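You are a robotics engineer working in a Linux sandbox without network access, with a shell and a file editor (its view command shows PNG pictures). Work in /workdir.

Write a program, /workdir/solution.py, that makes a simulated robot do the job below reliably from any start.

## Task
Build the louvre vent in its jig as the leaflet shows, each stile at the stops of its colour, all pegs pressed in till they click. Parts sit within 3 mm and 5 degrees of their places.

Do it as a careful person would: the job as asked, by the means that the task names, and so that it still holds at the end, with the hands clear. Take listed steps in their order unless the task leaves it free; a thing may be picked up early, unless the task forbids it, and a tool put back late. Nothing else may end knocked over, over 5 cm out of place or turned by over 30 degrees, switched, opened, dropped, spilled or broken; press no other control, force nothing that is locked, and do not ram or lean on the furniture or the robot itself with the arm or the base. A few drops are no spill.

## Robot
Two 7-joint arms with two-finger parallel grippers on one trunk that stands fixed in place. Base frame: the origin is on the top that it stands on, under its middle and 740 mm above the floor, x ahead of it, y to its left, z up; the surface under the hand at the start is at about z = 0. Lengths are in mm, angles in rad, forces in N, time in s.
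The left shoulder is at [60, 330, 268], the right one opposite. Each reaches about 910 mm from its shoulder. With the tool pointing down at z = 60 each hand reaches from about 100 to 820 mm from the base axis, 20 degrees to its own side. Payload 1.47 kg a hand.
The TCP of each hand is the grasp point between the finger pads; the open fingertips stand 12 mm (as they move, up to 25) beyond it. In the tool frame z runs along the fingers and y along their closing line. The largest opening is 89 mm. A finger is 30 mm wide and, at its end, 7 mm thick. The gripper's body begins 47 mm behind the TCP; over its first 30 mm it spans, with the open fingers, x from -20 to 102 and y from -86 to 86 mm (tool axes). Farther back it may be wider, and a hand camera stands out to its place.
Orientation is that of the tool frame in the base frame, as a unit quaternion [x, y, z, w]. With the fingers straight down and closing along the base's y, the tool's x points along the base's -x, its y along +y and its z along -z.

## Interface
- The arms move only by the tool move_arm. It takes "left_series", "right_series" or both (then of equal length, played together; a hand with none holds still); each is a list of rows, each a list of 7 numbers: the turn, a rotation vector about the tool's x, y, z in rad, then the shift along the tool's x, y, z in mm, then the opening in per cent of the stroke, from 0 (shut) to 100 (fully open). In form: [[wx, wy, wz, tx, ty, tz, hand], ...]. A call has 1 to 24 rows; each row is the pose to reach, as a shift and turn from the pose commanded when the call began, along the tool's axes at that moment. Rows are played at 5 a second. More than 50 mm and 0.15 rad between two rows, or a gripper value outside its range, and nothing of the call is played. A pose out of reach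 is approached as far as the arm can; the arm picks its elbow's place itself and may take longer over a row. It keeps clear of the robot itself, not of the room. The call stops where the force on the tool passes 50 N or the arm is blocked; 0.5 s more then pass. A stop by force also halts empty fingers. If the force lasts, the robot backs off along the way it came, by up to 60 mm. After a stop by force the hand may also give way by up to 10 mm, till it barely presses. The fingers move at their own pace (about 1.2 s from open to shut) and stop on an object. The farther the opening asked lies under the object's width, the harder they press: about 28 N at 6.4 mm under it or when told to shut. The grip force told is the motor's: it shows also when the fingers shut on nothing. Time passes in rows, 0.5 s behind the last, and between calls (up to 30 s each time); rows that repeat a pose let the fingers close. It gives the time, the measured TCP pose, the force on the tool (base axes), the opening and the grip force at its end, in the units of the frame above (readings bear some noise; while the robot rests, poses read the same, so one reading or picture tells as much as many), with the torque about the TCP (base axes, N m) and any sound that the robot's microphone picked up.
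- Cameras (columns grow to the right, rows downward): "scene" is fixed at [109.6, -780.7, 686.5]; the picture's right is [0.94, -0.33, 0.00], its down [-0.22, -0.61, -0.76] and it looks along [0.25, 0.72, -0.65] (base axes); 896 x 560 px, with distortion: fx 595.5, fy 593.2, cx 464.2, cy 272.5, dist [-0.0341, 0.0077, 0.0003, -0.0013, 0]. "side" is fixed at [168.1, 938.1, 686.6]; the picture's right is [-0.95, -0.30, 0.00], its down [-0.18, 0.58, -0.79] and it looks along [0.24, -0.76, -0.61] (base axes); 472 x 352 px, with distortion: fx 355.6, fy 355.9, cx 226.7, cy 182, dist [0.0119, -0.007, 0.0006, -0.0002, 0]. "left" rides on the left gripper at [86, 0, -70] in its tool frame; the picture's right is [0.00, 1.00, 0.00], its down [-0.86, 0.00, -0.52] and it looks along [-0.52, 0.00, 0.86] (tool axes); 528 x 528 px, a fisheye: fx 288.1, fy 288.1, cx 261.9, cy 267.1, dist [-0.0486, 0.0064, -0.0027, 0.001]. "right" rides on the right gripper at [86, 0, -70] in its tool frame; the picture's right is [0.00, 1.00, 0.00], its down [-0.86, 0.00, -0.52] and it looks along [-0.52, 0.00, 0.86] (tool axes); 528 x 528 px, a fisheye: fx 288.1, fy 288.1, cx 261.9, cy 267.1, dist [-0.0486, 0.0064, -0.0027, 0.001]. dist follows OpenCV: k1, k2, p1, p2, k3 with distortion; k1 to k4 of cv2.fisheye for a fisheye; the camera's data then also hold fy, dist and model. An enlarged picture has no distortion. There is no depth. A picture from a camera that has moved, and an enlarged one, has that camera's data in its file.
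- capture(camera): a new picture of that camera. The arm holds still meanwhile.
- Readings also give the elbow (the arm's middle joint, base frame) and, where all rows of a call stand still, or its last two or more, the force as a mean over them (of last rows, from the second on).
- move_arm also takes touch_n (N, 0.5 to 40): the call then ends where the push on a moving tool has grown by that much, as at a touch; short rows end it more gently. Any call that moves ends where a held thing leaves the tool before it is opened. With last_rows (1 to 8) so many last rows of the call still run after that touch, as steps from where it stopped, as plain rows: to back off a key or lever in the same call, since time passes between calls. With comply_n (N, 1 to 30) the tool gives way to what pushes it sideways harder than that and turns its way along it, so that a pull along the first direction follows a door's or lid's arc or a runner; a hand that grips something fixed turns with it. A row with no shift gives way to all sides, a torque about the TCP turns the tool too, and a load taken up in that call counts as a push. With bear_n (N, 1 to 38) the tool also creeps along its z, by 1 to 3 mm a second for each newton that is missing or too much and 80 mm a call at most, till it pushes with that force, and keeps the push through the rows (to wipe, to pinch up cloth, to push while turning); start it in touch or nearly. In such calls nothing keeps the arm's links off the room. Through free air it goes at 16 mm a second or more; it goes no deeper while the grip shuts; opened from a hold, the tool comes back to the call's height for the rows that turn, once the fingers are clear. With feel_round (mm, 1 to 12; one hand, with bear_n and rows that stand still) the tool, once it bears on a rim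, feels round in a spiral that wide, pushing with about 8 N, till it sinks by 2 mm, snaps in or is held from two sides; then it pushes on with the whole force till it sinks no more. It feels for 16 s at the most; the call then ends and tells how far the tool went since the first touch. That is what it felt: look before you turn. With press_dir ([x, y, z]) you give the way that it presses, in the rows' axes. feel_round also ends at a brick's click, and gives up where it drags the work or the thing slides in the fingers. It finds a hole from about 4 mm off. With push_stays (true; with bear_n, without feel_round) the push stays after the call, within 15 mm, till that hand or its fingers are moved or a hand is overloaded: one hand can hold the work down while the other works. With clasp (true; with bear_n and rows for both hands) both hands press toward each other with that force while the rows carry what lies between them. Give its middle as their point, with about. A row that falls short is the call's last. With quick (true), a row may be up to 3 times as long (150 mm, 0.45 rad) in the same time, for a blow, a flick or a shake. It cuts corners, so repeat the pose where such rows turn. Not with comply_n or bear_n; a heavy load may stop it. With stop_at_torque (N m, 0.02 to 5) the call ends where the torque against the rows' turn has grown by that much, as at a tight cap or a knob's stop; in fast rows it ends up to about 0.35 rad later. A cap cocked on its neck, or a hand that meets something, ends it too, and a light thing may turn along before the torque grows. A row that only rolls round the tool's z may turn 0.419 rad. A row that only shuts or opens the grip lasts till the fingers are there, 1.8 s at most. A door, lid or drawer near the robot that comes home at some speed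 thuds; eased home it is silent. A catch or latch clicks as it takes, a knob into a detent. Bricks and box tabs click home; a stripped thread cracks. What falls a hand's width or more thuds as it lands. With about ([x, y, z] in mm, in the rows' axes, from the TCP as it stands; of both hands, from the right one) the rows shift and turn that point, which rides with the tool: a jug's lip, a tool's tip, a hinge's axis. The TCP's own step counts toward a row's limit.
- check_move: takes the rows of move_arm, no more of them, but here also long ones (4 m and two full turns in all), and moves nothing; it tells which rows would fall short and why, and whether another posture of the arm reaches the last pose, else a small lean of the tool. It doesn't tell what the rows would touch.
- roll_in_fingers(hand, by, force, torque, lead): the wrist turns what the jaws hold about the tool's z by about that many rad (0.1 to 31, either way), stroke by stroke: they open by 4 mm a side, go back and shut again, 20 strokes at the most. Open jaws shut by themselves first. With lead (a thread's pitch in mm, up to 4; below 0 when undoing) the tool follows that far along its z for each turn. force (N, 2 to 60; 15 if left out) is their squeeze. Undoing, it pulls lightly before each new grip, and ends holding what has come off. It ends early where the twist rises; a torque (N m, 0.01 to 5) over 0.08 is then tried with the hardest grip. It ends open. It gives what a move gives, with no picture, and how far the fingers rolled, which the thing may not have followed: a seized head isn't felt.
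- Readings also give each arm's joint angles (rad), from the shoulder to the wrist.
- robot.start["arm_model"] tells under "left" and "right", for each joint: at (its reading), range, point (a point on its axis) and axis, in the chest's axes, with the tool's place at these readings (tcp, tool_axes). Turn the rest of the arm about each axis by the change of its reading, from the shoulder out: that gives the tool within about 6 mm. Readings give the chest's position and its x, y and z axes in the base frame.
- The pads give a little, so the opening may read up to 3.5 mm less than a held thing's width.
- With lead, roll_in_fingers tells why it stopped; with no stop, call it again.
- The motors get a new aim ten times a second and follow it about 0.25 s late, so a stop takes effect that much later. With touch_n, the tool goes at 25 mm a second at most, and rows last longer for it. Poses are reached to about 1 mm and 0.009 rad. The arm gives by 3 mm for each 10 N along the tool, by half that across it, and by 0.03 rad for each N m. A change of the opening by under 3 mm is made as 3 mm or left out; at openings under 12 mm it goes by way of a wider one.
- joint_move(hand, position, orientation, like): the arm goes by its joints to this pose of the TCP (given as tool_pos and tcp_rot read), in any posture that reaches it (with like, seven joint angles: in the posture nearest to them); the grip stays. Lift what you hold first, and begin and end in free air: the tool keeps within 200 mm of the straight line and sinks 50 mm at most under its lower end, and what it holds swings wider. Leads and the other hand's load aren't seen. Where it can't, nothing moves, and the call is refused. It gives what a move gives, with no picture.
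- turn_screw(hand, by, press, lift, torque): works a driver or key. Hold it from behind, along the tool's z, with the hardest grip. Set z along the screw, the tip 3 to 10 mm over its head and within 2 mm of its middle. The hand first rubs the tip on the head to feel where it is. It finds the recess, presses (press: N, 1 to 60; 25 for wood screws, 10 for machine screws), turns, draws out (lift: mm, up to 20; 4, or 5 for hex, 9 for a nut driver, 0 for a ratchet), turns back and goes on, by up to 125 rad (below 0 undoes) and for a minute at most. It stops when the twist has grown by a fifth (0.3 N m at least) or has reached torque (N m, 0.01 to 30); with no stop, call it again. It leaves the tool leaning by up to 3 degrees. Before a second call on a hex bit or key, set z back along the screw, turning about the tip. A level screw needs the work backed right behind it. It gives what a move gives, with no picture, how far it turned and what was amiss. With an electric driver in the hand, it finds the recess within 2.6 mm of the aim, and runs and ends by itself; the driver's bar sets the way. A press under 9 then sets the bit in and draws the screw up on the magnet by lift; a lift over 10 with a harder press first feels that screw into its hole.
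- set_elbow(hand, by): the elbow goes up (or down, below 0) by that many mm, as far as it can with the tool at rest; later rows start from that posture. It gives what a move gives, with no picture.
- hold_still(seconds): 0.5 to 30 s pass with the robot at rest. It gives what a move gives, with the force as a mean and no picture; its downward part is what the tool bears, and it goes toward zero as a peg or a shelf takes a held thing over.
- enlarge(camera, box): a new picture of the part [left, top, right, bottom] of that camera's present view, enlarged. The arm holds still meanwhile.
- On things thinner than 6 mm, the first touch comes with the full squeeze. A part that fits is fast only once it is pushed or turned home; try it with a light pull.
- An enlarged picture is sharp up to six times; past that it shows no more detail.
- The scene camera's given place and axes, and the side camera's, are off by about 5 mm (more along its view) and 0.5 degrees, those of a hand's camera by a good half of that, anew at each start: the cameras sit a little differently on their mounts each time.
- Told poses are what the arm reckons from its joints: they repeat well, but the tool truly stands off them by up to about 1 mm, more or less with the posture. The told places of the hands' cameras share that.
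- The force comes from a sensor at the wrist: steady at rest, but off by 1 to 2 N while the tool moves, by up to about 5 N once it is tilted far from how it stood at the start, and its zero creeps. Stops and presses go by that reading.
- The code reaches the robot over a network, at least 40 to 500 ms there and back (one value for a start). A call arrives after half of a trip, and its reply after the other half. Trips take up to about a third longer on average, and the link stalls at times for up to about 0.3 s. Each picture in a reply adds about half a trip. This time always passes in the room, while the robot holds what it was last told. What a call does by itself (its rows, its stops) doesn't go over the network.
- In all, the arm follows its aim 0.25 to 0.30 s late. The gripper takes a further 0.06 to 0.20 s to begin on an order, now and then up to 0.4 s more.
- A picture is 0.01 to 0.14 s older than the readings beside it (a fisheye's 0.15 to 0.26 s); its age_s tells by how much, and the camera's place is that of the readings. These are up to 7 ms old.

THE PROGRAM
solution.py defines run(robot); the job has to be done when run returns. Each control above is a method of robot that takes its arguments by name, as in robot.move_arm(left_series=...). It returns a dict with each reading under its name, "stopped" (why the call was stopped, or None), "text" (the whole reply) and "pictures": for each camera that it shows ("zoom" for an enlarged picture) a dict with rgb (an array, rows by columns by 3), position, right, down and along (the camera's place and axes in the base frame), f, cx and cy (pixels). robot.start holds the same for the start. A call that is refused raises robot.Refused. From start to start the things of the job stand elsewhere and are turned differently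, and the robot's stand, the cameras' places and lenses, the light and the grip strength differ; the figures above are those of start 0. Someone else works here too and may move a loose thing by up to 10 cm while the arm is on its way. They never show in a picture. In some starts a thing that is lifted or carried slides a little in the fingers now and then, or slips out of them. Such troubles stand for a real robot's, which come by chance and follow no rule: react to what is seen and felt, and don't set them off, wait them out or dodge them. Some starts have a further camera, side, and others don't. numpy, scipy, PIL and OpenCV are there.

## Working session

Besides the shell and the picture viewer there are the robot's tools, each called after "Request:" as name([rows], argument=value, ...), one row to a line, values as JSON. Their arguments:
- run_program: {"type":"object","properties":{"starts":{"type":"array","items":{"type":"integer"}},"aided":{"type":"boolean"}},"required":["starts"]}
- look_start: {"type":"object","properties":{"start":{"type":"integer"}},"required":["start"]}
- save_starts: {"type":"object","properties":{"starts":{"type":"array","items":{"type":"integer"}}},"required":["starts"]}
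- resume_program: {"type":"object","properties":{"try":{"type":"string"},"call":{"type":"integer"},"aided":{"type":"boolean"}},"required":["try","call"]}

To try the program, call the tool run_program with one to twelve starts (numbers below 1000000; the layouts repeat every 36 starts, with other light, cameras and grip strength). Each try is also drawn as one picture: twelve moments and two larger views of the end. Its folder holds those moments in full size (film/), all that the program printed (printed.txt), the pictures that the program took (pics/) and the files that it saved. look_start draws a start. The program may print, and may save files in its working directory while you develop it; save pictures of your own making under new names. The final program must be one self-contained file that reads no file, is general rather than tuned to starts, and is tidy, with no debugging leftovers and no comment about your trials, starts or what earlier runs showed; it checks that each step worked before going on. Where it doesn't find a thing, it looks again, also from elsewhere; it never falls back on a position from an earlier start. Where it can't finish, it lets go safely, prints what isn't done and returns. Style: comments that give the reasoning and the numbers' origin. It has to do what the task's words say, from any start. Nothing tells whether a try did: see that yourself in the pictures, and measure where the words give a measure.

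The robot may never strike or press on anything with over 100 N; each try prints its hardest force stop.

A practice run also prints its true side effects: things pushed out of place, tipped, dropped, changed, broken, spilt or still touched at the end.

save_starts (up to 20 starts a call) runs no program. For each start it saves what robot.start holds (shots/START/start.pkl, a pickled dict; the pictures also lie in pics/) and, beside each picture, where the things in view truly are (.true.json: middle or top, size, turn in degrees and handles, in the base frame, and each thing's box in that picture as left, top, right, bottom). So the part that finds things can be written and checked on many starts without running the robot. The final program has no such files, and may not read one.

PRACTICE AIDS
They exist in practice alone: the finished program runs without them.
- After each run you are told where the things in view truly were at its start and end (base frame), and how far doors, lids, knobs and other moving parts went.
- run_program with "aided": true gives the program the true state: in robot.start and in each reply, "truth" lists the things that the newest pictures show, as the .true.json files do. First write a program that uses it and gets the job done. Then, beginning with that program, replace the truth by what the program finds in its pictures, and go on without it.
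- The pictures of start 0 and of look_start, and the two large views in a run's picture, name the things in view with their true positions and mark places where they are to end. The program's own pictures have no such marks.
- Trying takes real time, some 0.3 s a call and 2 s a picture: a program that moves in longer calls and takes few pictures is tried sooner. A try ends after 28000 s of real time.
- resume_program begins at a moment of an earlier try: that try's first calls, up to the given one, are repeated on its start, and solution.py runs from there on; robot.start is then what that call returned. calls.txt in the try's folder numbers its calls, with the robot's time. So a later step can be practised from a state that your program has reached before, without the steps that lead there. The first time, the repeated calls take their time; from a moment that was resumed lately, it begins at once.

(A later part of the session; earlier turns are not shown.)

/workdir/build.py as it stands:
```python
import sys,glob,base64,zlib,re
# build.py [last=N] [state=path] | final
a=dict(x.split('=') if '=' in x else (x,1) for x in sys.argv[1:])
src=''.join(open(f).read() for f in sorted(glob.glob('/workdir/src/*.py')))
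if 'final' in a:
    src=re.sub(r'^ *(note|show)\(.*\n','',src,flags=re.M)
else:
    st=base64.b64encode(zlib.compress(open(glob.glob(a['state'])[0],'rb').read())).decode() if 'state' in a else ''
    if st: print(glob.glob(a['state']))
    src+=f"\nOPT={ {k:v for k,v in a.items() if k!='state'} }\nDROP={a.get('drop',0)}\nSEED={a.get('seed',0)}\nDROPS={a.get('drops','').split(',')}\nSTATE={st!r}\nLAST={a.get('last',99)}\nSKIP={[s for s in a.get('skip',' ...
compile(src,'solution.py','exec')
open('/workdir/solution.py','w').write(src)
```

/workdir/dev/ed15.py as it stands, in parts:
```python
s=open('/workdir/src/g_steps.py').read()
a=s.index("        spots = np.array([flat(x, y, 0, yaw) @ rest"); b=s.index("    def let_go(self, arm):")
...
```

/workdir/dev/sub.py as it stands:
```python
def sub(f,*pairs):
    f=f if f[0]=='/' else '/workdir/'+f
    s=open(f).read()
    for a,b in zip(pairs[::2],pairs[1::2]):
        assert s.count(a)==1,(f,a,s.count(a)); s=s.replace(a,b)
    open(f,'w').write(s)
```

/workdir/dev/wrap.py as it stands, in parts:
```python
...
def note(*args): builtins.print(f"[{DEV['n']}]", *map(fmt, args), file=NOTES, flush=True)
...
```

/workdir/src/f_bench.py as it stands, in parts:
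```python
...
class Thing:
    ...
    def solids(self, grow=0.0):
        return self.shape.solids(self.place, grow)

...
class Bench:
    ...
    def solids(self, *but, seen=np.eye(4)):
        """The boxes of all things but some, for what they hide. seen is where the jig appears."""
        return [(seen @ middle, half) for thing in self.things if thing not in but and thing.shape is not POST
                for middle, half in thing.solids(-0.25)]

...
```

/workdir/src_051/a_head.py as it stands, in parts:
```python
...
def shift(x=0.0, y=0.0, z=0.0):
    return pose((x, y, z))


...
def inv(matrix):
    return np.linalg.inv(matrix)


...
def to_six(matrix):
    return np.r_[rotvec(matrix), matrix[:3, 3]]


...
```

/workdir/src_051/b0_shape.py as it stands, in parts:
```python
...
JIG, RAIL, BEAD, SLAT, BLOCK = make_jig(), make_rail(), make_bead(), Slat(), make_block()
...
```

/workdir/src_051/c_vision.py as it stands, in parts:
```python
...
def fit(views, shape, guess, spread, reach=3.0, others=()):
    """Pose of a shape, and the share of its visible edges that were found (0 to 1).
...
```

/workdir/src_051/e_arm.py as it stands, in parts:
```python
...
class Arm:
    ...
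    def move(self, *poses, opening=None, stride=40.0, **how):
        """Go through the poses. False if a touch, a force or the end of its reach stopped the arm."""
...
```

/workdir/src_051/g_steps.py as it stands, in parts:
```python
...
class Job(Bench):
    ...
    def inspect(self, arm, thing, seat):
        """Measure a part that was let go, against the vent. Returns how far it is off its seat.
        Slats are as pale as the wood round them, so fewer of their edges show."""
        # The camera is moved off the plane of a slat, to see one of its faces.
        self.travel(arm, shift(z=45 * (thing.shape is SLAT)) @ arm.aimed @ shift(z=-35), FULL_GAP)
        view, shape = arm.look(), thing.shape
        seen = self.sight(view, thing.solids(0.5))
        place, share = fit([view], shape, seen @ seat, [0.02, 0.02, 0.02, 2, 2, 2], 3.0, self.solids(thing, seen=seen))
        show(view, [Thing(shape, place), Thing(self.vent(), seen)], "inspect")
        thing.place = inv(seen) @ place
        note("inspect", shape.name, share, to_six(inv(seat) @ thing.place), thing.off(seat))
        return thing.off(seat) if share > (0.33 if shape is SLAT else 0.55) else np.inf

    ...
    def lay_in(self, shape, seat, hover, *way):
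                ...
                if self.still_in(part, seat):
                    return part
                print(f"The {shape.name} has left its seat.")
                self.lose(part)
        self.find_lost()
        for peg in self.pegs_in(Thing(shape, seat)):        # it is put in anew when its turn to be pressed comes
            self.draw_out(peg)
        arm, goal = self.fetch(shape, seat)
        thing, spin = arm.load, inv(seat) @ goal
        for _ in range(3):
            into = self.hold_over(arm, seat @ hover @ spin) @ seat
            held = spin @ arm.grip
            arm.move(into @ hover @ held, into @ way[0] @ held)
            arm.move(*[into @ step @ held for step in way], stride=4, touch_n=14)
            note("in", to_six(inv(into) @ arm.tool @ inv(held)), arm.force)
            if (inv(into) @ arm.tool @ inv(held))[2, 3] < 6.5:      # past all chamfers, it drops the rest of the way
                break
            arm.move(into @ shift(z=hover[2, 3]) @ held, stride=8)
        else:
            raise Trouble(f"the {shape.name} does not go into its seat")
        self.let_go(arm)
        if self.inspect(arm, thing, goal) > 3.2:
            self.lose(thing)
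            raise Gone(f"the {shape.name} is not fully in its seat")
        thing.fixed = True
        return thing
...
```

```bash
cd /workdir && python3 - <<'EOF'
import sys; sys.path.insert(0,'dev')
from sub import sub
sub('src/g_steps.py','''        place, share = fit([view], shape, seen @ seat, [0.02, 0.02, 0.02, 2, 2, 2], 3.0, self.solids(thing, seen=seen))
''','''        tilt, rise = (0.004, 0.4) if shape is BEAD else (0.02, 2)       # a bead lies flat on its stile
        place, share = fit([view], shape, seen @ seat, [tilt, tilt, 0.02, 2, 2, rise], 3.0,
                           self.solids(thing, seen=seen))
''')
EOF
python3 build.py
```

```text
(no output)
```

Request:
run_program(starts=[35,68,69,70,71,59,60,61,63,13,14,15], aided=true)

```text
start 35: the program ran to its end; ended at 1118 s after 791 calls; force stops 1, the hardest at 50 N; side effects: none; picture: runs/052_start35/film.png
truly, at the start (base frame, mm): red-marked stile middle [228.0, -162.0, 20.0], turned -13.0 degrees; lapped rail middle [347.0, -326.0, 20.0], turned -98.0 degrees; cover bead middle [334.0, 445.0, 6.0], turned 6.0 degrees; blue-marked stile middle [376.0, -252.0, 20.0], turned 4.0 degrees; lapped rail middle [255.0, -457.0, 20.0], turned 106.0 degrees; cover bead middle [181.0, 556.0, 6.0], turned 23.0 degrees; louvre slat middle [283.0, 327.0, 30.0], turned 70.0 degrees; louvre slat middle [280.0, 297.0, 30.0], turned 70.0 degrees; louvre slat middle [277.0, 267.0, 30.0], turned 70.0 degrees; louvre slat middle [274.0, 237.0, 30.0], turned 70.0 degrees; louvre slat middle [271.0, 207.0, 30.0], turned 70.0 degrees; corner peg middle [478.0, 312.0, 35.0], turned -89.0 degrees; button peg middle [591.0, 240.0, 7.0], turned 108.0 degrees; corner peg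 middle [478.0, 278.0, 35.0], turned -89.0 degrees; button peg middle [595.0, 350.0, 6.0], turned 0.0 degrees; corner peg middle [479.0, 244.0, 35.0], turned -89.0 degrees
truly, at the end (base frame, mm): red-marked stile middle [274.0, 15.0, 32.0], turned -90.0 degrees; lapped rail middle [365.0, -102.0, 32.0], turned -90.0 degrees; cover bead middle [274.0, 15.0, 58.0], turned -90.0 degrees; blue-marked stile middle [456.0, 15.0, 32.0], turned -90.0 degrees; lapped rail middle [365.0, 132.0, 32.0], turned -90.0 degrees; cover bead middle [457.0, 15.0, 58.0], turned -90.0 degrees; louvre slat middle [365.0, -57.0, 33.0], turned 90.0 degrees; louvre slat middle [365.0, -21.0, 33.0], turned 90.0 degrees; louvre slat middle [365.0, 15.0, 33.0], turned 90.0 degrees; louvre slat middle [365.0, 51.0, 33.0], turned 90.0 degrees; louvre slat middle [365.0, 87.0, 33.0], turned 90.0 degrees; corner peg middle [456.0, 132.0, 43.0], turned -121.0 degrees; button peg middle [456.0, 69.0, 57.0], turned -108.0 degrees; corner peg middle [273.0, 132.0, 43.0], turned -150.0 degrees; button peg middle [457.0, -39.0, 57.0], turned -144.0 degrees; corner peg middle [456.0, -102.0, 43.0], turned -150.0 degrees
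[791] end 30 button peg 1407s cpu 87s

start 68: the program ran to its end; ended at 1332 s after 874 calls; force stops 0; side effects: none; picture: runs/052_start68/film.png
truly, at the start (base frame, mm): red-marked stile middle [304.0, -183.0, 20.0], turned -177.0 degrees; lapped rail middle [355.0, -369.0, 20.0], turned -105.0 degrees; cover bead middle [345.0, 405.0, 6.0], turned 0.0 degrees; blue-marked stile middle [431.0, -270.0, 20.0], turned -9.0 degrees; lapped rail middle [208.0, -450.0, 20.0], turned -93.0 degrees; cover bead middle [270.0, 495.0, 6.0], turned -4.0 degrees; louvre slat middle [304.0, 326.0, 30.0], turned 81.0 degrees; louvre slat middle [307.0, 296.0, 30.0], turned 81.0 degrees; louvre slat middle [309.0, 266.0, 30.0], turned 81.0 degrees; louvre slat middle [312.0, 237.0, 30.0], turned 81.0 degrees; louvre slat middle [315.0, 207.0, 30.0], turned 81.0 degrees; corner peg middle [469.0, 318.0, 35.0], turned -91.0 degrees; button peg middle [411.0, 364.0, 6.0], turned 130.0 degrees; corner peg middle [468.0, 284.0, 35.0], turned -91.0 degrees; button peg middle [485.0, 388.0, 6.0], turned 123.0 degrees; corner peg middle [468.0, 250.0, 35.0], turned -91.0 degrees
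truly, at the end (base frame, mm): red-marked stile middle [274.0, 15.0, 32.0], turned -90.0 degrees; lapped rail middle [365.0, -102.0, 32.0], turned -90.0 degrees; cover bead middle [274.0, 14.0, 58.0], turned -90.0 degrees; blue-marked stile middle [456.0, 16.0, 32.0], turned -90.0 degrees; lapped rail middle [365.0, 132.0, 32.0], turned 90.0 degrees; cover bead middle [456.0, 15.0, 58.0], turned -90.0 degrees; louvre slat middle [365.0, -57.0, 33.0], turned 90.0 degrees; louvre slat middle [365.0, -21.0, 33.0], turned 90.0 degrees; louvre slat middle [364.0, 15.0, 33.0], turned 90.0 degrees; louvre slat middle [364.0, 51.0, 33.0], turned 90.0 degrees; louvre slat middle [365.0, 87.0, 33.0], turned 90.0 degrees; corner peg middle [456.0, 133.0, 43.0], turned -119.0 degrees; button peg middle [274.0, -39.0, 57.0], turned -12.0 degrees; corner peg middle [274.0, 132.0, 43.0], turned -151.0 degrees; button peg middle [456.0, -38.0, 57.0], turned -161.0 degrees; corner peg middle [455.0, -101.0, 43.0], turned -148.0 degrees
[619] cover bead: the cover bead did not come between the fingers
[874] end 30 button peg 1715s cpu 123s

start 69: the program ran to its end; ended at 1193 s after 832 calls; force stops 0; side effects: none; picture: runs/052_start69/film.png
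truly, at the start (base frame, mm): red-marked stile middle [331.0, -174.0, 20.0], turned 2.0 degrees; lapped rail middle [405.0, -302.0, 20.0], turned -88.0 degrees; cover bead middle [345.0, 405.0, 6.0], turned 0.0 degrees; blue-marked stile middle [373.0, -241.0, 20.0], turned 0.0 degrees; lapped rail middle [440.0, -409.0, 20.0], turned -64.0 degrees; cover bead middle [371.0, 520.0, 6.0], turned 25.0 degrees; louvre slat middle [316.0, 350.0, 30.0], turned 83.0 degrees; louvre slat middle [320.0, 320.0, 30.0], turned 83.0 degrees; louvre slat middle [324.0, 290.0, 30.0], turned 83.0 degrees; louvre slat middle [328.0, 260.0, 30.0], turned 83.0 degrees; louvre slat middle [332.0, 231.0, 30.0], turned 83.0 degrees; corner peg middle [472.0, 331.0, 35.0], turned -90.0 degrees; button peg middle [441.0, 317.0, 6.0], turned -22.0 degrees; corner peg middle [472.0, 297.0, 35.0], turned -90.0 degrees; button peg middle [584.0, 207.0, 6.0], turned -22.0 degrees; corner peg middle [472.0, 263.0, 35.0], turned -90.0 degrees
truly, at the end (base frame, mm): red-marked stile middle [274.0, 15.0, 32.0], turned -90.0 degrees; lapped rail middle [365.0, -102.0, 32.0], turned -90.0 degrees; cover bead middle [274.0, 15.0, 58.0], turned -90.0 degrees; blue-marked stile middle [456.0, 15.0, 32.0], turned -90.0 degrees; lapped rail middle [365.0, 132.0, 32.0], turned -90.0 degrees; cover bead middle [456.0, 15.0, 58.0], turned -90.0 degrees; louvre slat middle [365.0, -57.0, 33.0], turned 90.0 degrees; louvre slat middle [364.0, -21.0, 33.0], turned 90.0 degrees; louvre slat middle [364.0, 15.0, 33.0], turned 90.0 degrees; louvre slat middle [365.0, 51.0, 33.0], turned 90.0 degrees; louvre slat middle [365.0, 87.0, 33.0], turned 90.0 degrees; corner peg middle [456.0, 132.0, 43.0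], turned -120.0 degrees; button peg middle [456.0, -39.0, 57.0], turned -164.0 degrees; corner peg middle [274.0, 132.0, 43.0], turned -148.0 degrees; button peg middle [274.0, -39.0, 57.0], turned 17.0 degrees; corner peg middle [455.0, -102.0, 43.0], turned -149.0 degrees
[773] button peg: the button peg had to be drawn into the open
[832] end 30 button peg 1555s cpu 144s

start 70: the program ran to its end; ended at 1678 s after 1011 calls; force stops 0; side effects: none; picture: runs/052_start70/film.png
truly, at the start (base frame, mm): red-marked stile middle [384.0, -181.0, 20.0], turned 2.0 degrees; lapped rail middle [355.0, -321.0, 20.0], turned -90.0 degrees; cover bead middle [414.0, 431.0, 6.0], turned 20.0 degrees; blue-marked stile middle [429.0, -262.0, 20.0], turned -5.0 degrees; lapped rail middle [492.0, -380.0, 20.0], turned 97.0 degrees; cover bead middle [470.0, 570.0, 6.0], turned 175.0 degrees; louvre slat middle [243.0, 338.0, 30.0], turned 87.0 degrees; louvre slat middle [249.0, 308.0, 30.0], turned 87.0 degrees; louvre slat middle [255.0, 279.0, 30.0], turned 87.0 degrees; louvre slat middle [261.0, 249.0, 30.0], turned 87.0 degrees; louvre slat middle [267.0, 220.0, 30.0], turned 87.0 degrees; corner peg middle [482.0, 344.0, 35.0], turned -91.0 degrees; button peg middle [376.0, 284.0, 6.0], turned -38.0 degrees; corner peg middle [481.0, 310.0, 35.0], turned -91.0 degrees; button peg middle [424.0, 242.0, 6.0], turned -60.0 degrees; corner peg middle [481.0, 276.0, 35.0], turned -91.0 degrees
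truly, at the end (base frame, mm): red-marked stile middle [274.0, 16.0, 32.0], turned -90.0 degrees; lapped rail middle [365.0, -102.0, 32.0], turned -90.0 degrees; cover bead middle [274.0, 15.0, 58.0], turned -90.0 degrees; blue-marked stile middle [456.0, 15.0, 32.0], turned -90.0 degrees; lapped rail middle [365.0, 132.0, 32.0], turned 90.0 degrees; cover bead middle [456.0, 15.0, 58.0], turned 90.0 degrees; louvre slat middle [364.0, -57.0, 33.0], turned 90.0 degrees; louvre slat middle [366.0, -21.0, 33.0], turned 90.0 degrees; louvre slat middle [365.0, 15.0, 33.0], turned -90.0 degrees; louvre slat middle [364.0, 51.0, 33.0], turned 90.0 degrees; louvre slat middle [364.0, 87.0, 33.0], turned 90.0 degrees; corner peg middle [456.0, 132.0, 43.0], turned -119.0 degrees; button peg middle [274.0, -38.0, 57.0], turned 7.0 degrees; corner peg middle [274.0, 133.0, 43.0], turned -147.0 degrees; button peg middle [456.0, 69.0, 57.0], turned -134.0 degrees; corner peg middle [456.0, -102.0, 43.0], turned -91.0 degrees
[165] blue stile: the blue stile slipped out of the fingers
[185] blue stile: the blue stile slipped out of the fingers
[212] blue stile: the blue stile had to be turned over
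[352] slat 3: the slat slipped out of the fingers
[512] rail: the rail slipped out of the fingers
[622] corner peg: the corner peg slipped out of the fingers
[1011] end 30 button peg 2121s cpu 354s

start 71: the program ran to its end; ended at 1216 s after 942 calls; force stops 0; side effects: none; picture: runs/052_start71/film.png
truly, at the start (base frame, mm): red-marked stile middle [228.0, -162.0, 20.0], turned -13.0 degrees; lapped rail middle [347.0, -326.0, 20.0], turned -98.0 degrees; cover bead middle [334.0, 445.0, 6.0], turned 6.0 degrees; blue-marked stile middle [376.0, -252.0, 20.0], turned 4.0 degrees; lapped rail middle [255.0, -457.0, 20.0], turned 106.0 degrees; cover bead middle [181.0, 556.0, 6.0], turned 23.0 degrees; louvre slat middle [283.0, 327.0, 30.0], turned 70.0 degrees; louvre slat middle [280.0, 297.0, 30.0], turned 70.0 degrees; louvre slat middle [277.0, 267.0, 30.0], turned 70.0 degrees; louvre slat middle [274.0, 237.0, 30.0], turned 70.0 degrees; louvre slat middle [271.0, 207.0, 30.0], turned 70.0 degrees; corner peg middle [478.0, 312.0, 35.0], turned -89.0 degrees; button peg middle [591.0, 240.0, 7.0], turned 108.0 degrees; corner peg middle [478.0, 278.0, 35.0], turned -89.0 degrees; button peg middle [595.0, 350.0, 6.0], turned 0.0 degrees; corner peg middle [479.0, 244.0, 35.0], turned -89.0 degrees
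truly, at the end (base frame, mm): red-marked stile middle [274.0, 15.0, 32.0], turned -90.0 degrees; lapped rail middle [365.0, -102.0, 32.0], turned -90.0 degrees; cover bead middle [274.0, 15.0, 58.0], turned -90.0 degrees; blue-marked stile middle [456.0, 16.0, 32.0], turned -90.0 degrees; lapped rail middle [365.0, 132.0, 32.0], turned -90.0 degrees; cover bead middle [456.0, 15.0, 58.0], turned -90.0 degrees; louvre slat middle [364.0, -21.0, 33.0], turned 90.0 degrees; louvre slat middle [365.0, 15.0, 33.0], turned 90.0 degrees; louvre slat middle [365.0, 51.0, 33.0], turned 90.0 degrees; louvre slat middle [365.0, 87.0, 33.0], turned 90.0 degrees; louvre slat middle [366.0, -57.0, 33.0], turned 90.0 degrees; corner peg middle [456.0, 133.0, 43.0], turned -120.0 degrees; button peg middle [456.0, 70.0, 57.0], turned -173.0 degrees; corner peg middle [274.0, 132.0, 43.0], turned -149.0 degrees; button peg middle [456.0, -38.0, 57.0], turned -141.0 degrees; corner peg middle [456.0, -101.0, 43.0], turned -149.0 degrees
[142] red stile: the red stile is not where it was seen
[942] end 30 button peg 1549s cpu 160s

start 59: the program ran to its end; ended at 1161 s after 837 calls; force stops 1, the hardest at 50 N; side effects: none; picture: runs/052_start59/film.png
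truly, at the start (base frame, mm): red-marked stile middle [378.0, -152.0, 20.0], turned 179.0 degrees; lapped rail middle [484.0, -287.0, 20.0], turned -93.0 degrees; cover bead middle [396.0, 449.0, 6.0], turned -178.0 degrees; blue-marked stile middle [424.0, -217.0, 20.0], turned -2.0 degrees; lapped rail middle [347.0, -379.0, 20.0], turned 91.0 degrees; cover bead middle [351.0, 601.0, 6.0], turned -174.0 degrees; louvre slat middle [319.0, 379.0, 30.0], turned 73.0 degrees; louvre slat middle [318.0, 349.0, 30.0], turned 73.0 degrees; louvre slat middle [316.0, 319.0, 30.0], turned 73.0 degrees; louvre slat middle [315.0, 289.0, 30.0], turned 73.0 degrees; louvre slat middle [313.0, 259.0, 30.0], turned 73.0 degrees; corner peg middle [463.0, 391.0, 35.0], turned -89.0 degrees; button peg middle [559.0, 447.0, 6.0], turned -34.0 degrees; corner peg middle [464.0, 357.0, 35.0], turned -89.0 degrees; button peg middle [609.0, 411.0, 6.0], turned 150.0 degrees; corner peg middle [464.0, 323.0, 35.0], turned -89.0 degrees
truly, at the end (base frame, mm): red-marked stile middle [274.0, 66.0, 32.0], turned -90.0 degrees; lapped rail middle [365.0, -52.0, 32.0], turned -90.0 degrees; cover bead middle [274.0, 65.0, 58.0], turned 90.0 degrees; blue-marked stile middle [456.0, 66.0, 32.0], turned -90.0 degrees; lapped rail middle [365.0, 182.0, 32.0], turned 90.0 degrees; cover bead middle [456.0, 66.0, 58.0], turned 90.0 degrees; louvre slat middle [364.0, -7.0, 33.0], turned 90.0 degrees; louvre slat middle [364.0, 29.0, 33.0], turned 90.0 degrees; louvre slat middle [364.0, 65.0, 33.0], turned 90.0 degrees; louvre slat middle [364.0, 101.0, 33.0], turned 90.0 degrees; louvre slat middle [364.0, 137.0, 33.0], turned 90.0 degrees; corner peg middle [456.0, 183.0, 43.0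], turned -122.0 degrees; button peg middle [456.0, 12.0, 57.0], turned 72.0 degrees; corner peg middle [274.0, 183.0, 43.0], turned -120.0 degrees; button peg middle [456.0, 120.0, 57.0], turned -132.0 degrees; corner peg middle [456.0, -51.0, 43.0], turned -150.0 degrees
[387] rail: the rail did not come between the fingers
[837] end 30 button peg 1597s cpu 154s

start 60: the program ran to its end; ended at 980 s after 788 calls; force stops 0; side effects: none; picture: runs/052_start60/film.png
truly, at the start (base frame, mm): red-marked stile middle [345.0, -184.0, 20.0], turned 1.0 degrees; lapped rail middle [269.0, -320.0, 20.0], turned 92.0 degrees; cover bead middle [314.0, 411.0, 6.0], turned -3.0 degrees; blue-marked stile middle [325.0, -253.0, 20.0], turned -5.0 degrees; lapped rail middle [495.0, -422.0, 20.0], turned 59.0 degrees; cover bead middle [388.0, 515.0, 6.0], turned -13.0 degrees; louvre slat middle [305.0, 323.0, 30.0], turned 74.0 degrees; louvre slat middle [304.0, 293.0, 30.0], turned 74.0 degrees; louvre slat middle [303.0, 263.0, 30.0], turned 74.0 degrees; louvre slat middle [302.0, 233.0, 30.0], turned 74.0 degrees; louvre slat middle [301.0, 203.0, 30.0], turned 74.0 degrees; corner peg middle [472.0, 331.0, 35.0], turned -90.0 degrees; button peg middle [575.0, 354.0, 6.0], turned 77.0 degrees; corner peg middle [472.0, 297.0, 35.0], turned -90.0 degrees; button peg middle [451.0, 390.0, 6.0], turned 100.0 degrees; corner peg middle [472.0, 263.0, 35.0], turned -90.0 degrees
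truly, at the end (base frame, mm): red-marked stile middle [274.0, 16.0, 32.0], turned -90.0 degrees; lapped rail middle [364.0, -102.0, 32.0], turned 90.0 degrees; cover bead middle [274.0, 16.0, 58.0], turned -90.0 degrees; blue-marked stile middle [456.0, 16.0, 32.0], turned -90.0 degrees; lapped rail middle [365.0, 132.0, 32.0], turned 90.0 degrees; cover bead middle [456.0, 15.0, 58.0], turned -90.0 degrees; louvre slat middle [364.0, -57.0, 33.0], turned 90.0 degrees; louvre slat middle [365.0, -21.0, 33.0], turned 90.0 degrees; louvre slat middle [364.0, 15.0, 33.0], turned 90.0 degrees; louvre slat middle [365.0, 51.0, 33.0], turned 90.0 degrees; louvre slat middle [366.0, 87.0, 33.0], turned 90.0 degrees; corner peg middle [456.0, 133.0, 43.0], turned -120.0 degrees; button peg middle [456.0, 70.0, 57.0], turned -119.0 degrees; corner peg middle [274.0, 132.0, 43.0], turned -149.0 degrees; button peg middle [456.0, -38.0, 57.0], turned -161.0 degrees; corner peg middle [456.0, -102.0, 43.0], turned -150.0 degrees
[788] end 30 button peg 1340s cpu 93s

start 61: the program ran to its end; ended at 1068 s after 811 calls; force stops 1, the hardest at 50 N; side effects: none; picture: runs/052_start61/film.png
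truly, at the start (base frame, mm): red-marked stile middle [265.0, -128.0, 20.0], turned 3.0 degrees; lapped rail middle [301.0, -317.0, 20.0], turned -102.0 degrees; cover bead middle [271.0, 478.0, 6.0], turned 12.0 degrees; blue-marked stile middle [308.0, -200.0, 20.0], turned -2.0 degrees; lapped rail middle [323.0, -422.0, 20.0], turned -76.0 degrees; cover bead middle [234.0, 616.0, 6.0], turned -179.0 degrees; louvre slat middle [301.0, 393.0, 30.0], turned 59.0 degrees; louvre slat middle [292.0, 364.0, 30.0], turned 59.0 degrees; louvre slat middle [283.0, 336.0, 30.0], turned 59.0 degrees; louvre slat middle [275.0, 307.0, 30.0], turned 59.0 degrees; louvre slat middle [266.0, 278.0, 30.0], turned 59.0 degrees; corner peg middle [425.0, 390.0, 35.0], turned -91.0 degrees; button peg middle [434.0, 522.0, 6.0], turned 69.0 degrees; corner peg middle [425.0, 356.0, 35.0], turned -91.0 degrees; button peg middle [527.0, 451.0, 6.0], turned -80.0 degrees; corner peg middle [424.0, 322.0, 35.0], turned -91.0 degrees
truly, at the end (base frame, mm): red-marked stile middle [224.0, 66.0, 32.0], turned -90.0 degrees; lapped rail middle [315.0, -51.0, 32.0], turned -90.0 degrees; cover bead middle [224.0, 65.0, 58.0], turned -90.0 degrees; blue-marked stile middle [406.0, 65.0, 32.0], turned -90.0 degrees; lapped rail middle [314.0, 183.0, 32.0], turned -90.0 degrees; cover bead middle [407.0, 65.0, 58.0], turned 90.0 degrees; louvre slat middle [316.0, -7.0, 33.0], turned 90.0 degrees; louvre slat middle [314.0, 29.0, 33.0], turned 90.0 degrees; louvre slat middle [315.0, 65.0, 33.0], turned 90.0 degrees; louvre slat middle [315.0, 101.0, 33.0], turned 90.0 degrees; louvre slat middle [314.0, 137.0, 33.0], turned 90.0 degrees; corner peg middle [406.0, 183.0, 43.0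], turned -120.0 degrees; button peg middle [406.0, 11.0, 57.0], turned -130.0 degrees; corner peg middle [224.0, 183.0, 43.0], turned -120.0 degrees; button peg middle [406.0, 120.0, 57.0], turned -78.0 degrees; corner peg middle [406.0, -51.0, 43.0], turned -150.0 degrees
[621] button peg: the button peg is not where it was seen
[811] end 30 button peg 1390s cpu 116s

start 63: the program ran to its end; ended at 1187 s after 832 calls; force stops 0; side effects: none; picture: runs/052_start63/film.png
truly, at the start (base frame, mm): red-marked stile middle [260.0, -551.0, 20.0], turned 3.0 degrees; lapped rail middle [396.0, -666.0, 20.0], turned -96.0 degrees; cover bead middle [319.0, 49.0, 6.0], turned 0.0 degrees; blue-marked stile middle [325.0, -606.0, 20.0], turned 0.0 degrees; lapped rail middle [222.0, -759.0, 20.0], turned 83.0 degrees; cover bead middle [392.0, 166.0, 6.0], turned 21.0 degrees; louvre slat middle [180.0, -28.0, 30.0], turned 92.0 degrees; louvre slat middle [188.0, -57.0, 30.0], turned 92.0 degrees; louvre slat middle [196.0, -86.0, 30.0], turned 92.0 degrees; louvre slat middle [204.0, -115.0, 30.0], turned 92.0 degrees; louvre slat middle [212.0, -144.0, 30.0], turned 92.0 degrees; corner peg middle [385.0, -42.0, 35.0], turned -87.0 degrees; button peg middle [577.0, 1.0, 6.0], turned 62.0 degrees; corner peg middle [387.0, -76.0, 35.0], turned -87.0 degrees; button peg middle [502.0, 43.0, 6.0], turned 98.0 degrees; corner peg middle [388.0, -110.0, 35.0], turned -87.0 degrees
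truly, at the end (base frame, mm): red-marked stile middle [223.0, -336.0, 32.0], turned -90.0 degrees; lapped rail middle [314.0, -452.0, 32.0], turned -90.0 degrees; cover bead middle [223.0, -336.0, 58.0], turned -90.0 degrees; blue-marked stile middle [406.0, -335.0, 32.0], turned -90.0 degrees; lapped rail middle [314.0, -218.0, 32.0], turned 90.0 degrees; cover bead middle [406.0, -336.0, 58.0], turned -90.0 degrees; louvre slat middle [314.0, -408.0, 33.0], turned -90.0 degrees; louvre slat middle [314.0, -372.0, 33.0], turned 90.0 degrees; louvre slat middle [314.0, -336.0, 33.0], turned 90.0 degrees; louvre slat middle [315.0, -300.0, 33.0], turned 90.0 degrees; louvre slat middle [315.0, -264.0, 33.0], turned 90.0 degrees; corner peg middle [406.0, -219.0, 43.0], turned -90.0 degrees; button peg middle [405.0, -390.0, 57.0], turned -12.0 degrees; corner peg middle [224.0, -219.0, 43.0], turned -120.0 degrees; button peg middle [405.0, -282.0, 57.0], turned -9.0 degrees; corner peg middle [405.0, -453.0, 43.0], turned -180.0 degrees
[320] slat 5: the slat is not in the fingers as it was
[686] The cover bead has left its seat.
[702] button peg: the cover bead had to be drawn into the open
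[832] end 30 button peg 1638s cpu 199s

start 13: the program ran to its end; ended at 1123 s after 844 calls; force stops 1, the hardest at 50 N; side effects: none; picture: runs/052_start13/film.png
truly, at the start (base frame, mm): red-marked stile middle [289.0, -180.0, 20.0], turned -3.0 degrees; lapped rail middle [404.0, -323.0, 20.0], turned -96.0 degrees; cover bead middle [301.0, 404.0, 6.0], turned 0.0 degrees; blue-marked stile middle [358.0, -245.0, 20.0], turned -4.0 degrees; lapped rail middle [258.0, -428.0, 20.0], turned 75.0 degrees; cover bead middle [385.0, 520.0, 6.0], turned 37.0 degrees; louvre slat middle [346.0, 328.0, 30.0], turned 77.0 degrees; louvre slat middle [346.0, 298.0, 30.0], turned 77.0 degrees; louvre slat middle [347.0, 268.0, 30.0], turned 77.0 degrees; louvre slat middle [347.0, 238.0, 30.0], turned 77.0 degrees; louvre slat middle [348.0, 208.0, 30.0], turned 77.0 degrees; corner peg middle [472.0, 331.0, 35.0], turned -90.0 degrees; button peg middle [496.0, 394.0, 6.0], turned -46.0 degrees; corner peg middle [472.0, 297.0, 35.0], turned -90.0 degrees; button peg middle [615.0, 244.0, 6.0], turned -38.0 degrees; corner peg middle [472.0, 263.0, 35.0], turned -90.0 degrees
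truly, at the end (base frame, mm): red-marked stile middle [274.0, 15.0, 32.0], turned -90.0 degrees; lapped rail middle [365.0, -102.0, 32.0], turned -90.0 degrees; cover bead middle [274.0, 14.0, 58.0], turned -90.0 degrees; blue-marked stile middle [456.0, 15.0, 32.0], turned -90.0 degrees; lapped rail middle [365.0, 132.0, 32.0], turned -90.0 degrees; cover bead middle [456.0, 15.0, 58.0], turned -90.0 degrees; louvre slat middle [364.0, -58.0, 33.0], turned 90.0 degrees; louvre slat middle [364.0, -22.0, 33.0], turned 90.0 degrees; louvre slat middle [364.0, 14.0, 33.0], turned 90.0 degrees; louvre slat middle [365.0, 50.0, 33.0], turned 90.0 degrees; louvre slat middle [365.0, 86.0, 33.0], turned 90.0 degrees; corner peg middle [456.0, 132.0, 43.0], turned -121.0 degrees; button peg middle [456.0, -39.0, 57.0], turned -150.0 degrees; corner peg middle [274.0, 131.0, 43.0], turned -149.0 degrees; button peg middle [456.0, 69.0, 57.0], turned -115.0 degrees; corner peg middle [456.0, -102.0, 43.0], turned -151.0 degrees
[408] rail: the rail did not come between the fingers
[844] end 30 button peg 1566s cpu 139s

start 14: the program ran to its end; ended at 1127 s after 852 calls; force stops 0; side effects: none; picture: runs/052_start14/film.png
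truly, at the start (base frame, mm): red-marked stile middle [245.0, -136.0, 20.0], turned 172.0 degrees; lapped rail middle [264.0, -422.0, 20.0], turned 83.0 degrees; cover bead middle [366.0, 461.0, 6.0], turned 6.0 degrees; blue-marked stile middle [330.0, -246.0, 20.0], turned 1.0 degrees; lapped rail middle [311.0, -343.0, 20.0], turned -90.0 degrees; cover bead middle [415.0, 540.0, 6.0], turned 174.0 degrees; louvre slat middle [294.0, 386.0, 30.0], turned 83.0 degrees; louvre slat middle [298.0, 356.0, 30.0], turned 83.0 degrees; louvre slat middle [302.0, 327.0, 30.0], turned 83.0 degrees; louvre slat middle [305.0, 297.0, 30.0], turned 83.0 degrees; louvre slat middle [309.0, 267.0, 30.0], turned 83.0 degrees; corner peg middle [472.0, 381.0, 35.0], turned -90.0 degrees; button peg middle [607.0, 354.0, 6.0], turned -150.0 degrees; corner peg middle [472.0, 347.0, 35.0], turned -90.0 degrees; button peg middle [423.0, 343.0, 6.0], turned -54.0 degrees; corner peg middle [472.0, 313.0, 35.0], turned -90.0 degrees
truly, at the end (base frame, mm): red-marked stile middle [274.0, 65.0, 32.0], turned -90.0 degrees; lapped rail middle [364.0, 182.0, 32.0], turned 90.0 degrees; cover bead middle [274.0, 64.0, 58.0], turned -90.0 degrees; blue-marked stile middle [456.0, 65.0, 32.0], turned -90.0 degrees; lapped rail middle [364.0, -52.0, 32.0], turned -90.0 degrees; cover bead middle [455.0, 65.0, 58.0], turned 90.0 degrees; louvre slat middle [365.0, -7.0, 33.0], turned 90.0 degrees; louvre slat middle [364.0, 29.0, 33.0], turned 90.0 degrees; louvre slat middle [365.0, 65.0, 33.0], turned 90.0 degrees; louvre slat middle [365.0, 101.0, 33.0], turned 90.0 degrees; louvre slat middle [365.0, 137.0, 33.0], turned 90.0 degrees; corner peg middle [455.0, 182.0, 43.0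], turned -120.0 degrees; button peg middle [455.0, 11.0, 57.0], turned 44.0 degrees; corner peg middle [273.0, 182.0, 43.0], turned -120.0 degrees; button peg middle [273.0, 119.0, 57.0], turned -52.0 degrees; corner peg middle [455.0, -52.0, 43.0], turned -150.0 degrees
[315] slat 5: the slat is not where it was seen
[428] rail: the rail does not go into its seat
[852] end 30 button peg 1584s cpu 147s

start 15: the program ran to its end; ended at 1182 s after 873 calls; force stops 0; side effects: none; picture: runs/052_start15/film.png
truly, at the start (base frame, mm): red-marked stile middle [303.0, -174.0, 20.0], turned 2.0 degrees; lapped rail middle [392.0, -337.0, 20.0], turned -92.0 degrees; cover bead middle [327.0, 397.0, 6.0], turned 2.0 degrees; blue-marked stile middle [309.0, -250.0, 20.0], turned -10.0 degrees; lapped rail middle [416.0, -444.0, 20.0], turned -121.0 degrees; cover bead middle [219.0, 510.0, 6.0], turned 6.0 degrees; louvre slat middle [277.0, 336.0, 30.0], turned 84.0 degrees; louvre slat middle [282.0, 306.0, 30.0], turned 84.0 degrees; louvre slat middle [286.0, 276.0, 30.0], turned 84.0 degrees; louvre slat middle [290.0, 247.0, 30.0], turned 84.0 degrees; louvre slat middle [295.0, 217.0, 30.0], turned 84.0 degrees; corner peg middle [472.0, 331.0, 35.0], turned -90.0 degrees; button peg middle [403.0, 333.0, 6.0], turned 137.0 degrees; corner peg middle [472.0, 297.0, 35.0], turned -90.0 degrees; button peg middle [600.0, 263.0, 6.0], turned 4.0 degrees; corner peg middle [472.0, 263.0, 35.0], turned -90.0 degrees
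truly, at the end (base frame, mm): red-marked stile middle [274.0, 15.0, 32.0], turned -90.0 degrees; lapped rail middle [365.0, -102.0, 32.0], turned -90.0 degrees; cover bead middle [274.0, 14.0, 58.0], turned -90.0 degrees; blue-marked stile middle [456.0, 15.0, 32.0], turned -90.0 degrees; lapped rail middle [364.0, 132.0, 32.0], turned -90.0 degrees; cover bead middle [456.0, 15.0, 58.0], turned -90.0 degrees; louvre slat middle [365.0, -58.0, 33.0], turned 90.0 degrees; louvre slat middle [365.0, -22.0, 33.0], turned 90.0 degrees; louvre slat middle [365.0, 14.0, 33.0], turned 90.0 degrees; louvre slat middle [364.0, 50.0, 33.0], turned 90.0 degrees; louvre slat middle [365.0, 86.0, 33.0], turned 90.0 degrees; corner peg middle [456.0, 132.0, 43.0], turned -121.0 degrees; button peg middle [456.0, -39.0, 57.0], turned -166.0 degrees; corner peg middle [274.0, 132.0, 43.0], turned -149.0 degrees; button peg middle [456.0, 69.0, 57.0], turned -137.0 degrees; corner peg middle [456.0, -102.0, 43.0], turned -149.0 degrees
[741] The cover bead has left its seat.
[873] end 30 button peg 1607s cpu 144s
```

```bash
cd /workdir; cp -r src src_052; n(){ awk -F'[][]' -v a=$2 -v b=$3 '$2>=a && $2<=b' runs/$1/notes.txt | grep -v "fallen \|cand \|true-est" | cut -c1-150; }; echo 14; n 052_start14 405 445; echo 63; n 052_start63 308 322;  n 052_start63 660 712; echo 15; n 052_start15 715 760; python3 dev/jumps.py 052 2>&1 | tail -30 | cut -c1-170
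```

```text
14
[413] held 0.74 <[-0.3 -0.7 -0.3] [-0.6  1.   0.6]>
[415] in <[-0.  -0.4  0. ] [-2.6  1.6  7. ]> [-0.6 -1.4  0.4]
[419] held 0.72 <[ 0.  -0.1  0. ] [-0.3  0.1  0.4]>
[421] in <[-0.4 -0.  -0.1] [-3.   1.   6.9]> [-1.3 -1.4  0.1]
[425] held 0.74 <[ 0.  -0.1 -0.1] [ 0.4 -0.  -0.4]>
[427] in <[ 0.  -0.3  0.1] [-2.6  2.3  7.6]> [-0.9 -1.   0.7]
[428] !! rail: the rail does not go into its seat
63
[316] depth -1.38 True [0.6 0.4 0.5]
[320] held 0.29 <[-0.1 -0.  -0.1] [ 0.   0.1 -0. ]>
[320] !! slat 5: the slat is not in the fingers as it was
[666] held 0.68 <[-1.5 -0.3 -0. ] [-1.1 -1.3 -0.8]>
[666] holder 0.73 <[-0.1 -0.   0.2] [0.9 0.  0.1]>
[668] in 17.78 <[ 0.2  0.1 -0.1] [ -0.    0.5 -17.7]> [ 0.6  0.2 -3.3] [-0.01 -0.45  0.  ]
[672] ===== 26 button peg 1166s
[678] touch <[ 0.1  0.1 -0.1] [-2.5 -0.  -8.3]> [ 0.1  0.3 -0.7]
[679] press <[-0.2  0.8 -0.3] [-3.   1.8 -4.5]> [ 2.4  5.7 20.8] 0
[680] press <[-0.3  1.9 -0.2] [-3.1 -0.3 -0.1]> [ 2.2  7.  28.5] 1
[681] ===== 27 button peg 1199s
[686] still cover bead 0.67 <[-0.  -0.   0.1] [0.1 0.5 0. ]> <[-0.  -0.1  0.4] [-1.5  0.9 -0.1]>
[686] !! The cover bead has left its seat.
[696] take <[ -0.  179.9  -0.9] [-15.    0.3  36.3]> (0, 0, 0, 0)
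[699] confirm cover bead right 0.95 <[ 0.1 -0.   0. ] [0.1 0.1 0.4]>
[701] drag [17.99  0.71  0.  ] <[-0.2  0.2 -0.1] [  0.3 -18.6  -1.3]> [-1.6 -0.3  4. ]
[702] !! button peg: the cover bead had to be drawn into the open
[712] take <[  0. 180.   0.] [-0.   0.  26.3]> (np.float64(32.0), np.float64(46.0), np.float64(0.0), 0)
15
[724] held 0.76 <[-1.  -0.2 -0. ] [-0.2 -0.3  0.1]>
[724] holder 0.70 <[-0. -0.  0.] [0. 0. 0.]>
[726] in 17.91 <[ 0.  -0.1  0.1] [ -0.2   0.4 -17.1]> [-0.6  2.1  4.1] [ 0.61 -0.33  0.  ]
[730] ===== 26 button peg 1170s
[735] touch <[-0.2  0.1  0.1] [-0.3 -0.4 -8.5]> [-0.1  0.8 -0.2]
[736] press <[ 0.1 -0.   0. ] [-0.1 -0.   0.1]> [-1.4  2.2 20.8] 1
[737] ===== 27 button peg 1191s
[741] still cover bead 0.75 <[-0.   0.   4.4] [-0.6 -6.5 -0. ]> <[-0.  -0.3  0.4] [-1.4  0.9  0. ]>
[741] !! The cover bead has left its seat.
[751] take <[  0. 180.   0.] [-0.   0.  26.3]> (np.float64(32.0), np.float64(46.0), np.float64(0.0), 0)
[754] confirm cover bead left 0.74 <[-0.6  0.2 -0. ] [ 0.2  0.1 -0.3]>
[756] confirm cover bead left 0.38 <[0.3 0.  0.1] [-0.3 -0.   0.1]>
/030_start40 140 179 s blue-marked  [ 422. -267.   20.] [ 468. -288.   20.] gap 46.4 46.8 dist 92.0 43.0
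/033_start36 452 680 s lapped rail [ 366. -413.   20.] [ 429. -439.   20.] gap 43.5 43.5 dist 102.0 43.0
/033_start37 138 194 s blue-marked  [ 347. -257.   20.] [ 300. -281.   20.] gap 46.1 46.1 dist 93.0 42.0
/033_start38 428 702 s louvre slat [366.  49.  38.] [365. -21.  35.] gap 44.3 14.0 dist 122.0 93.0
/033_start38 428 702 s louvre slat [364.  87.  37.] [365. -21.  35.] gap 44.3 14.0 dist 146.0 125.0
/033_start39 426 548 s lapped rail [ 396. -431.   20.] [ 475. -438.   20.] gap 44.4 44.4 dist 102.0 43.0
/033_start43 430 630 s lapped rail [ 284. -416.   20.] [ 352. -450.   20.] gap 43.7 44.0 dist 103.0 47.0
/037_start38 120 141 s red-marked s [ 330. -199.   20.] [ 379. -227.   20.] gap 46.4 46.4 dist 91.0 42.0
/037_start53 146 214 s lapped rail [ 346. -314.   20.] [ 347. -345.   20.] gap 32.1 0.0 dist 85.0 165.0
/040_start52 565 835 s cover bead [224. 466.   6.] [171. 459.   6.] gap 45.5 46.0 dist 91.0 30.0
/040_start55 99 118 s red-marked s [ 321. -526.   20.] [ 254. -527.   20.] gap 46.4 46.4 dist 126.0 71.0
/040_start75 120 166 s red-marked s [ 291. -184.   20.] [ 236. -209.   20.] gap 45.6 45.6 dist 131.0 93.0
/040_start79 123 146 s red-marked s [ 321. -176.   20.] [ 349. -187.   20.] gap 46.4 46.4 dist 91.0 43.0
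/040_start88 409 601 s lapped rail [ 269. -262.   20.] [ 325. -289.   20.] gap 43.9 43.9 dist 107.0 48.0
/043_start76 146 169 s blue-marked  [ 422. -267.   20.] [ 369. -209.   20.] gap 46.5 46.5 dist 91.0 35.0
/043_start85 166 221 s blue-marked  [ 358. -245.   20.] [ 379. -182.   20.] gap 46.3 46.3 dist 93.0 23.0
/043_start90 728 1063 s cover bead [456.  14.  58.] [542.  47.   6.] gap 15.6 22.8 dist 177.0 177.0
```

```bash
cd /workdir && n(){ awk -F'[][]' -v a=$2 -v b=$3 '$2>=a && $2<=b' runs/$1/notes.txt | grep -v "fallen \|cand " | cut -c1-150; }; n 052_start14 385 415;  n 052_start14 428 500 | head -50; grep -h "^\[[0-9]*\] inspect .*stile" runs/052_start14/notes.txt; sed -n '414,416p' runs/052_start14/log.txt | cut -c1-420; for k in 170 412 430 470; do awk -v k=$k '$1>=k' runs/052_start14/truth.txt | head -1 | grep -o "([^()]*stile', [^)]*)" | tr '\n' ' '; echo; done
```

```text
[388] held 0.79 <[-0.1  0.   0. ] [-0.2  0.2  0.4]>
[388]       true-est held [-1.7 -0.7  0.4]
[390] in <[0.4 0.  0.1] [ 0.3  0.8 -0.9]> [-2.1 -0.1  2.8]
[395]       true-est inspect [-1.  -0.   0.8]
[395] inspect rail 0.84 <[ 0.1  0.1 -0.2] [ 0.4  0.4 -1. ]> 1.37
[395] ===== 12 rail 613s
[397] take <[  0.  165.7   0. ] [-6.1  0.  54.6]> (np.float64(30.0), np.float64(44.0), np.float64(2.0), 0)
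[402] confirm rail right 0.93 <[ 0.   0.1 -0.3] [-0.5 -0.2  1. ]>
[402]       true-est take [-1.7  0.2  0.7]
[404] confirm rail right 0.83 <[-0. -0. -0.] [ 0.1  0.1 -0.1]>
[404]       true-est take [-1.5  0.3  0.8]
[413] held 0.74 <[-0.3 -0.7 -0.3] [-0.6  1.   0.6]>
[413]       true-est held [ 2.  -1.2  0.2]
[415] in <[-0.  -0.4  0. ] [-2.6  1.6  7. ]> [-0.6 -1.4  0.4]
[428] !! rail: the rail does not go into its seat
[446] take <[  0. 180.   0.] [-0.   0.  51.7]> (np.float64(30.0), np.float64(44.0), np.float64(0.0), 0)
[455] confirm rail left 0.96 <[0.1 0.2 0.2] [-0.4 -2.  -0.1]>
[455]       true-est take [-0.1  1.3 -0.4]
[457] confirm rail left 0.90 <[ 0.  -0.2 -0.1] [0.3 0.  0.3]>
[457]       true-est take [ 0.2  1.3 -0.7]
[463] held 0.69 <[-0.2  2.9  0.5] [0.5 0.6 4.2]>
[463]       true-est held [ 0.8  0.8 -4.7]
[465] in <[0.2 1.7 0.1] [-4.1  1.2 14.7]> [-1.7  0.2  1.6]
[469] held 0.69 <[ 0.1  7.4 -0.6] [-8.9  0.6 -2.7]>
[469]       true-est held [-3.8  0.6 -1.3]
[471] in <[ 0.1  0.3 -0.1] [ 2.2 -0.  -0.1]> [3. 1. 3.]
[476]       true-est inspect [-0.1  0.6  0.1]
[476] inspect rail 0.88 <[-0.2 -0.3 -0.3] [ 1.4  0.3 -1.2]> 2.38
[476] ===== 13 corner peg 769s
[481] still rail 0.90 <[-0.   0.  -0.5] [ 0.3  1.2 -0. ]> <[ 0.1  0.1 -0.2] [ 0.4  0.4 -1. ]>
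[481]       true-est still [-0.4  0.   0.2]
[483] take <[-127.3  127.3    0. ] [-0.  -0.  67.9]> (np.float64(10.0), np.float64(20.0), 0, 0)
[487] confirm corner peg left 0.53 <[-0.  0.  0.] [-0.8  0.4 -1.2]>
[489] confirm corner peg left 0.60 <[-0. -0.  0.] [0.3 0.2 0.6]>
[497] held 0.72 <[-0.4 -0.7 -0. ] [-0.3  0.1  0.3]>
[497] holder 0.78 <[ 0.  -0.  -0.1] [ 0.1 -0.1  0. ]>
[499] in 41.65 <[ 0.2  0.1 -0.1] [ -0.4  -0.8 -28.8]> [-1.1  0.9  2.7] [-0.3  -0.39  0.  ]
[135] inspect red stile 0.80 <[ 0.1  0.3 -0. ] [ 0.   0.  -0.1]> 0.80
[156] inspect blue stile 0.84 <[ 0.1  0.3 -0.2] [-0.2  0.3 -0.4]> 1.14
414 move_arm right {'right_series': 2} 1.2s 533.9 [360.9 183.4  98.7] [-0.3  0.2 -0.6] 30.0 [ 0.72  0.55  0.42  1.75 -0.48  0.86 -1.76] None
415 move_arm right {'right_series': 14, 'touch_n': 14} 9.3s 537.4 [358.  183.6  73.2] [-0.6 -1.4  0.4] 30.0 [ 0.79  0.56  0.36  1.8  -0.6   0.77 -1.63] stopped in row 14 (right hand): the force on the tool changed by as much as was asked; the commanded pose now lies on the row's line, as far along as the tool got {'stopped in row 14 (right hand)': "the force on the tool changed by as much as was asked; the commanded 
416 move_arm right {'right_series': 5} 2.8s 539.1 [360.1 182.7 107.2] [-0.2  0.  -0.7] 30.0 [ 0.76  0.51  0.39  1.79 -0.55  0.84 -1.69] None
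('red-marked stile', [274.0, 65.0, 32.0]) ('blue-marked stile', [456.0, 65.0, 32.0]) 
('red-marked stile', [274.0, 66.0, 32.0]) ('blue-marked stile', [456.0, 66.0, 32.0]) 
('red-marked stile', [274.0, 66.0, 32.0]) ('blue-marked stile', [456.0, 65.0, 32.0]) 
('red-marked stile', [274.0, 65.0, 32.0]) ('blue-marked stile', [456.0, 64.0, 32.0]) 
```

```bash
cd /workdir && python3 - <<'EOF'
import sys; sys.path.insert(0,'dev')
from sub import sub
sub('src/g_steps.py','''        thing, spin = arm.load, inv(seat) @ goal
        for _ in range(3):
''','''        thing, spin = arm.load, inv(seat) @ goal

        def height():
            return (inv(into) @ arm.tool @ inv(held))[2, 3]

        for _ in range(3):
''','''            if (inv(into) @ arm.tool @ inv(held))[2, 3] < 6.5:      # past all chamfers, it drops the rest of the way
                break
''','''            if 6.5 < height() < 10:     # it rubbed on its way in, and the hand has given way to that
                arm.move(shift(z=-2.5 - height()) @ arm.aimed, stride=4, touch_n=14)
                note("in2", to_six(inv(into) @ arm.tool @ inv(held)), arm.force)
            if height() <= 6.5:         # past all chamfers, it drops the rest of the way
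                break
''')
EOF
python3 build.py
```

```text
(no output)
```

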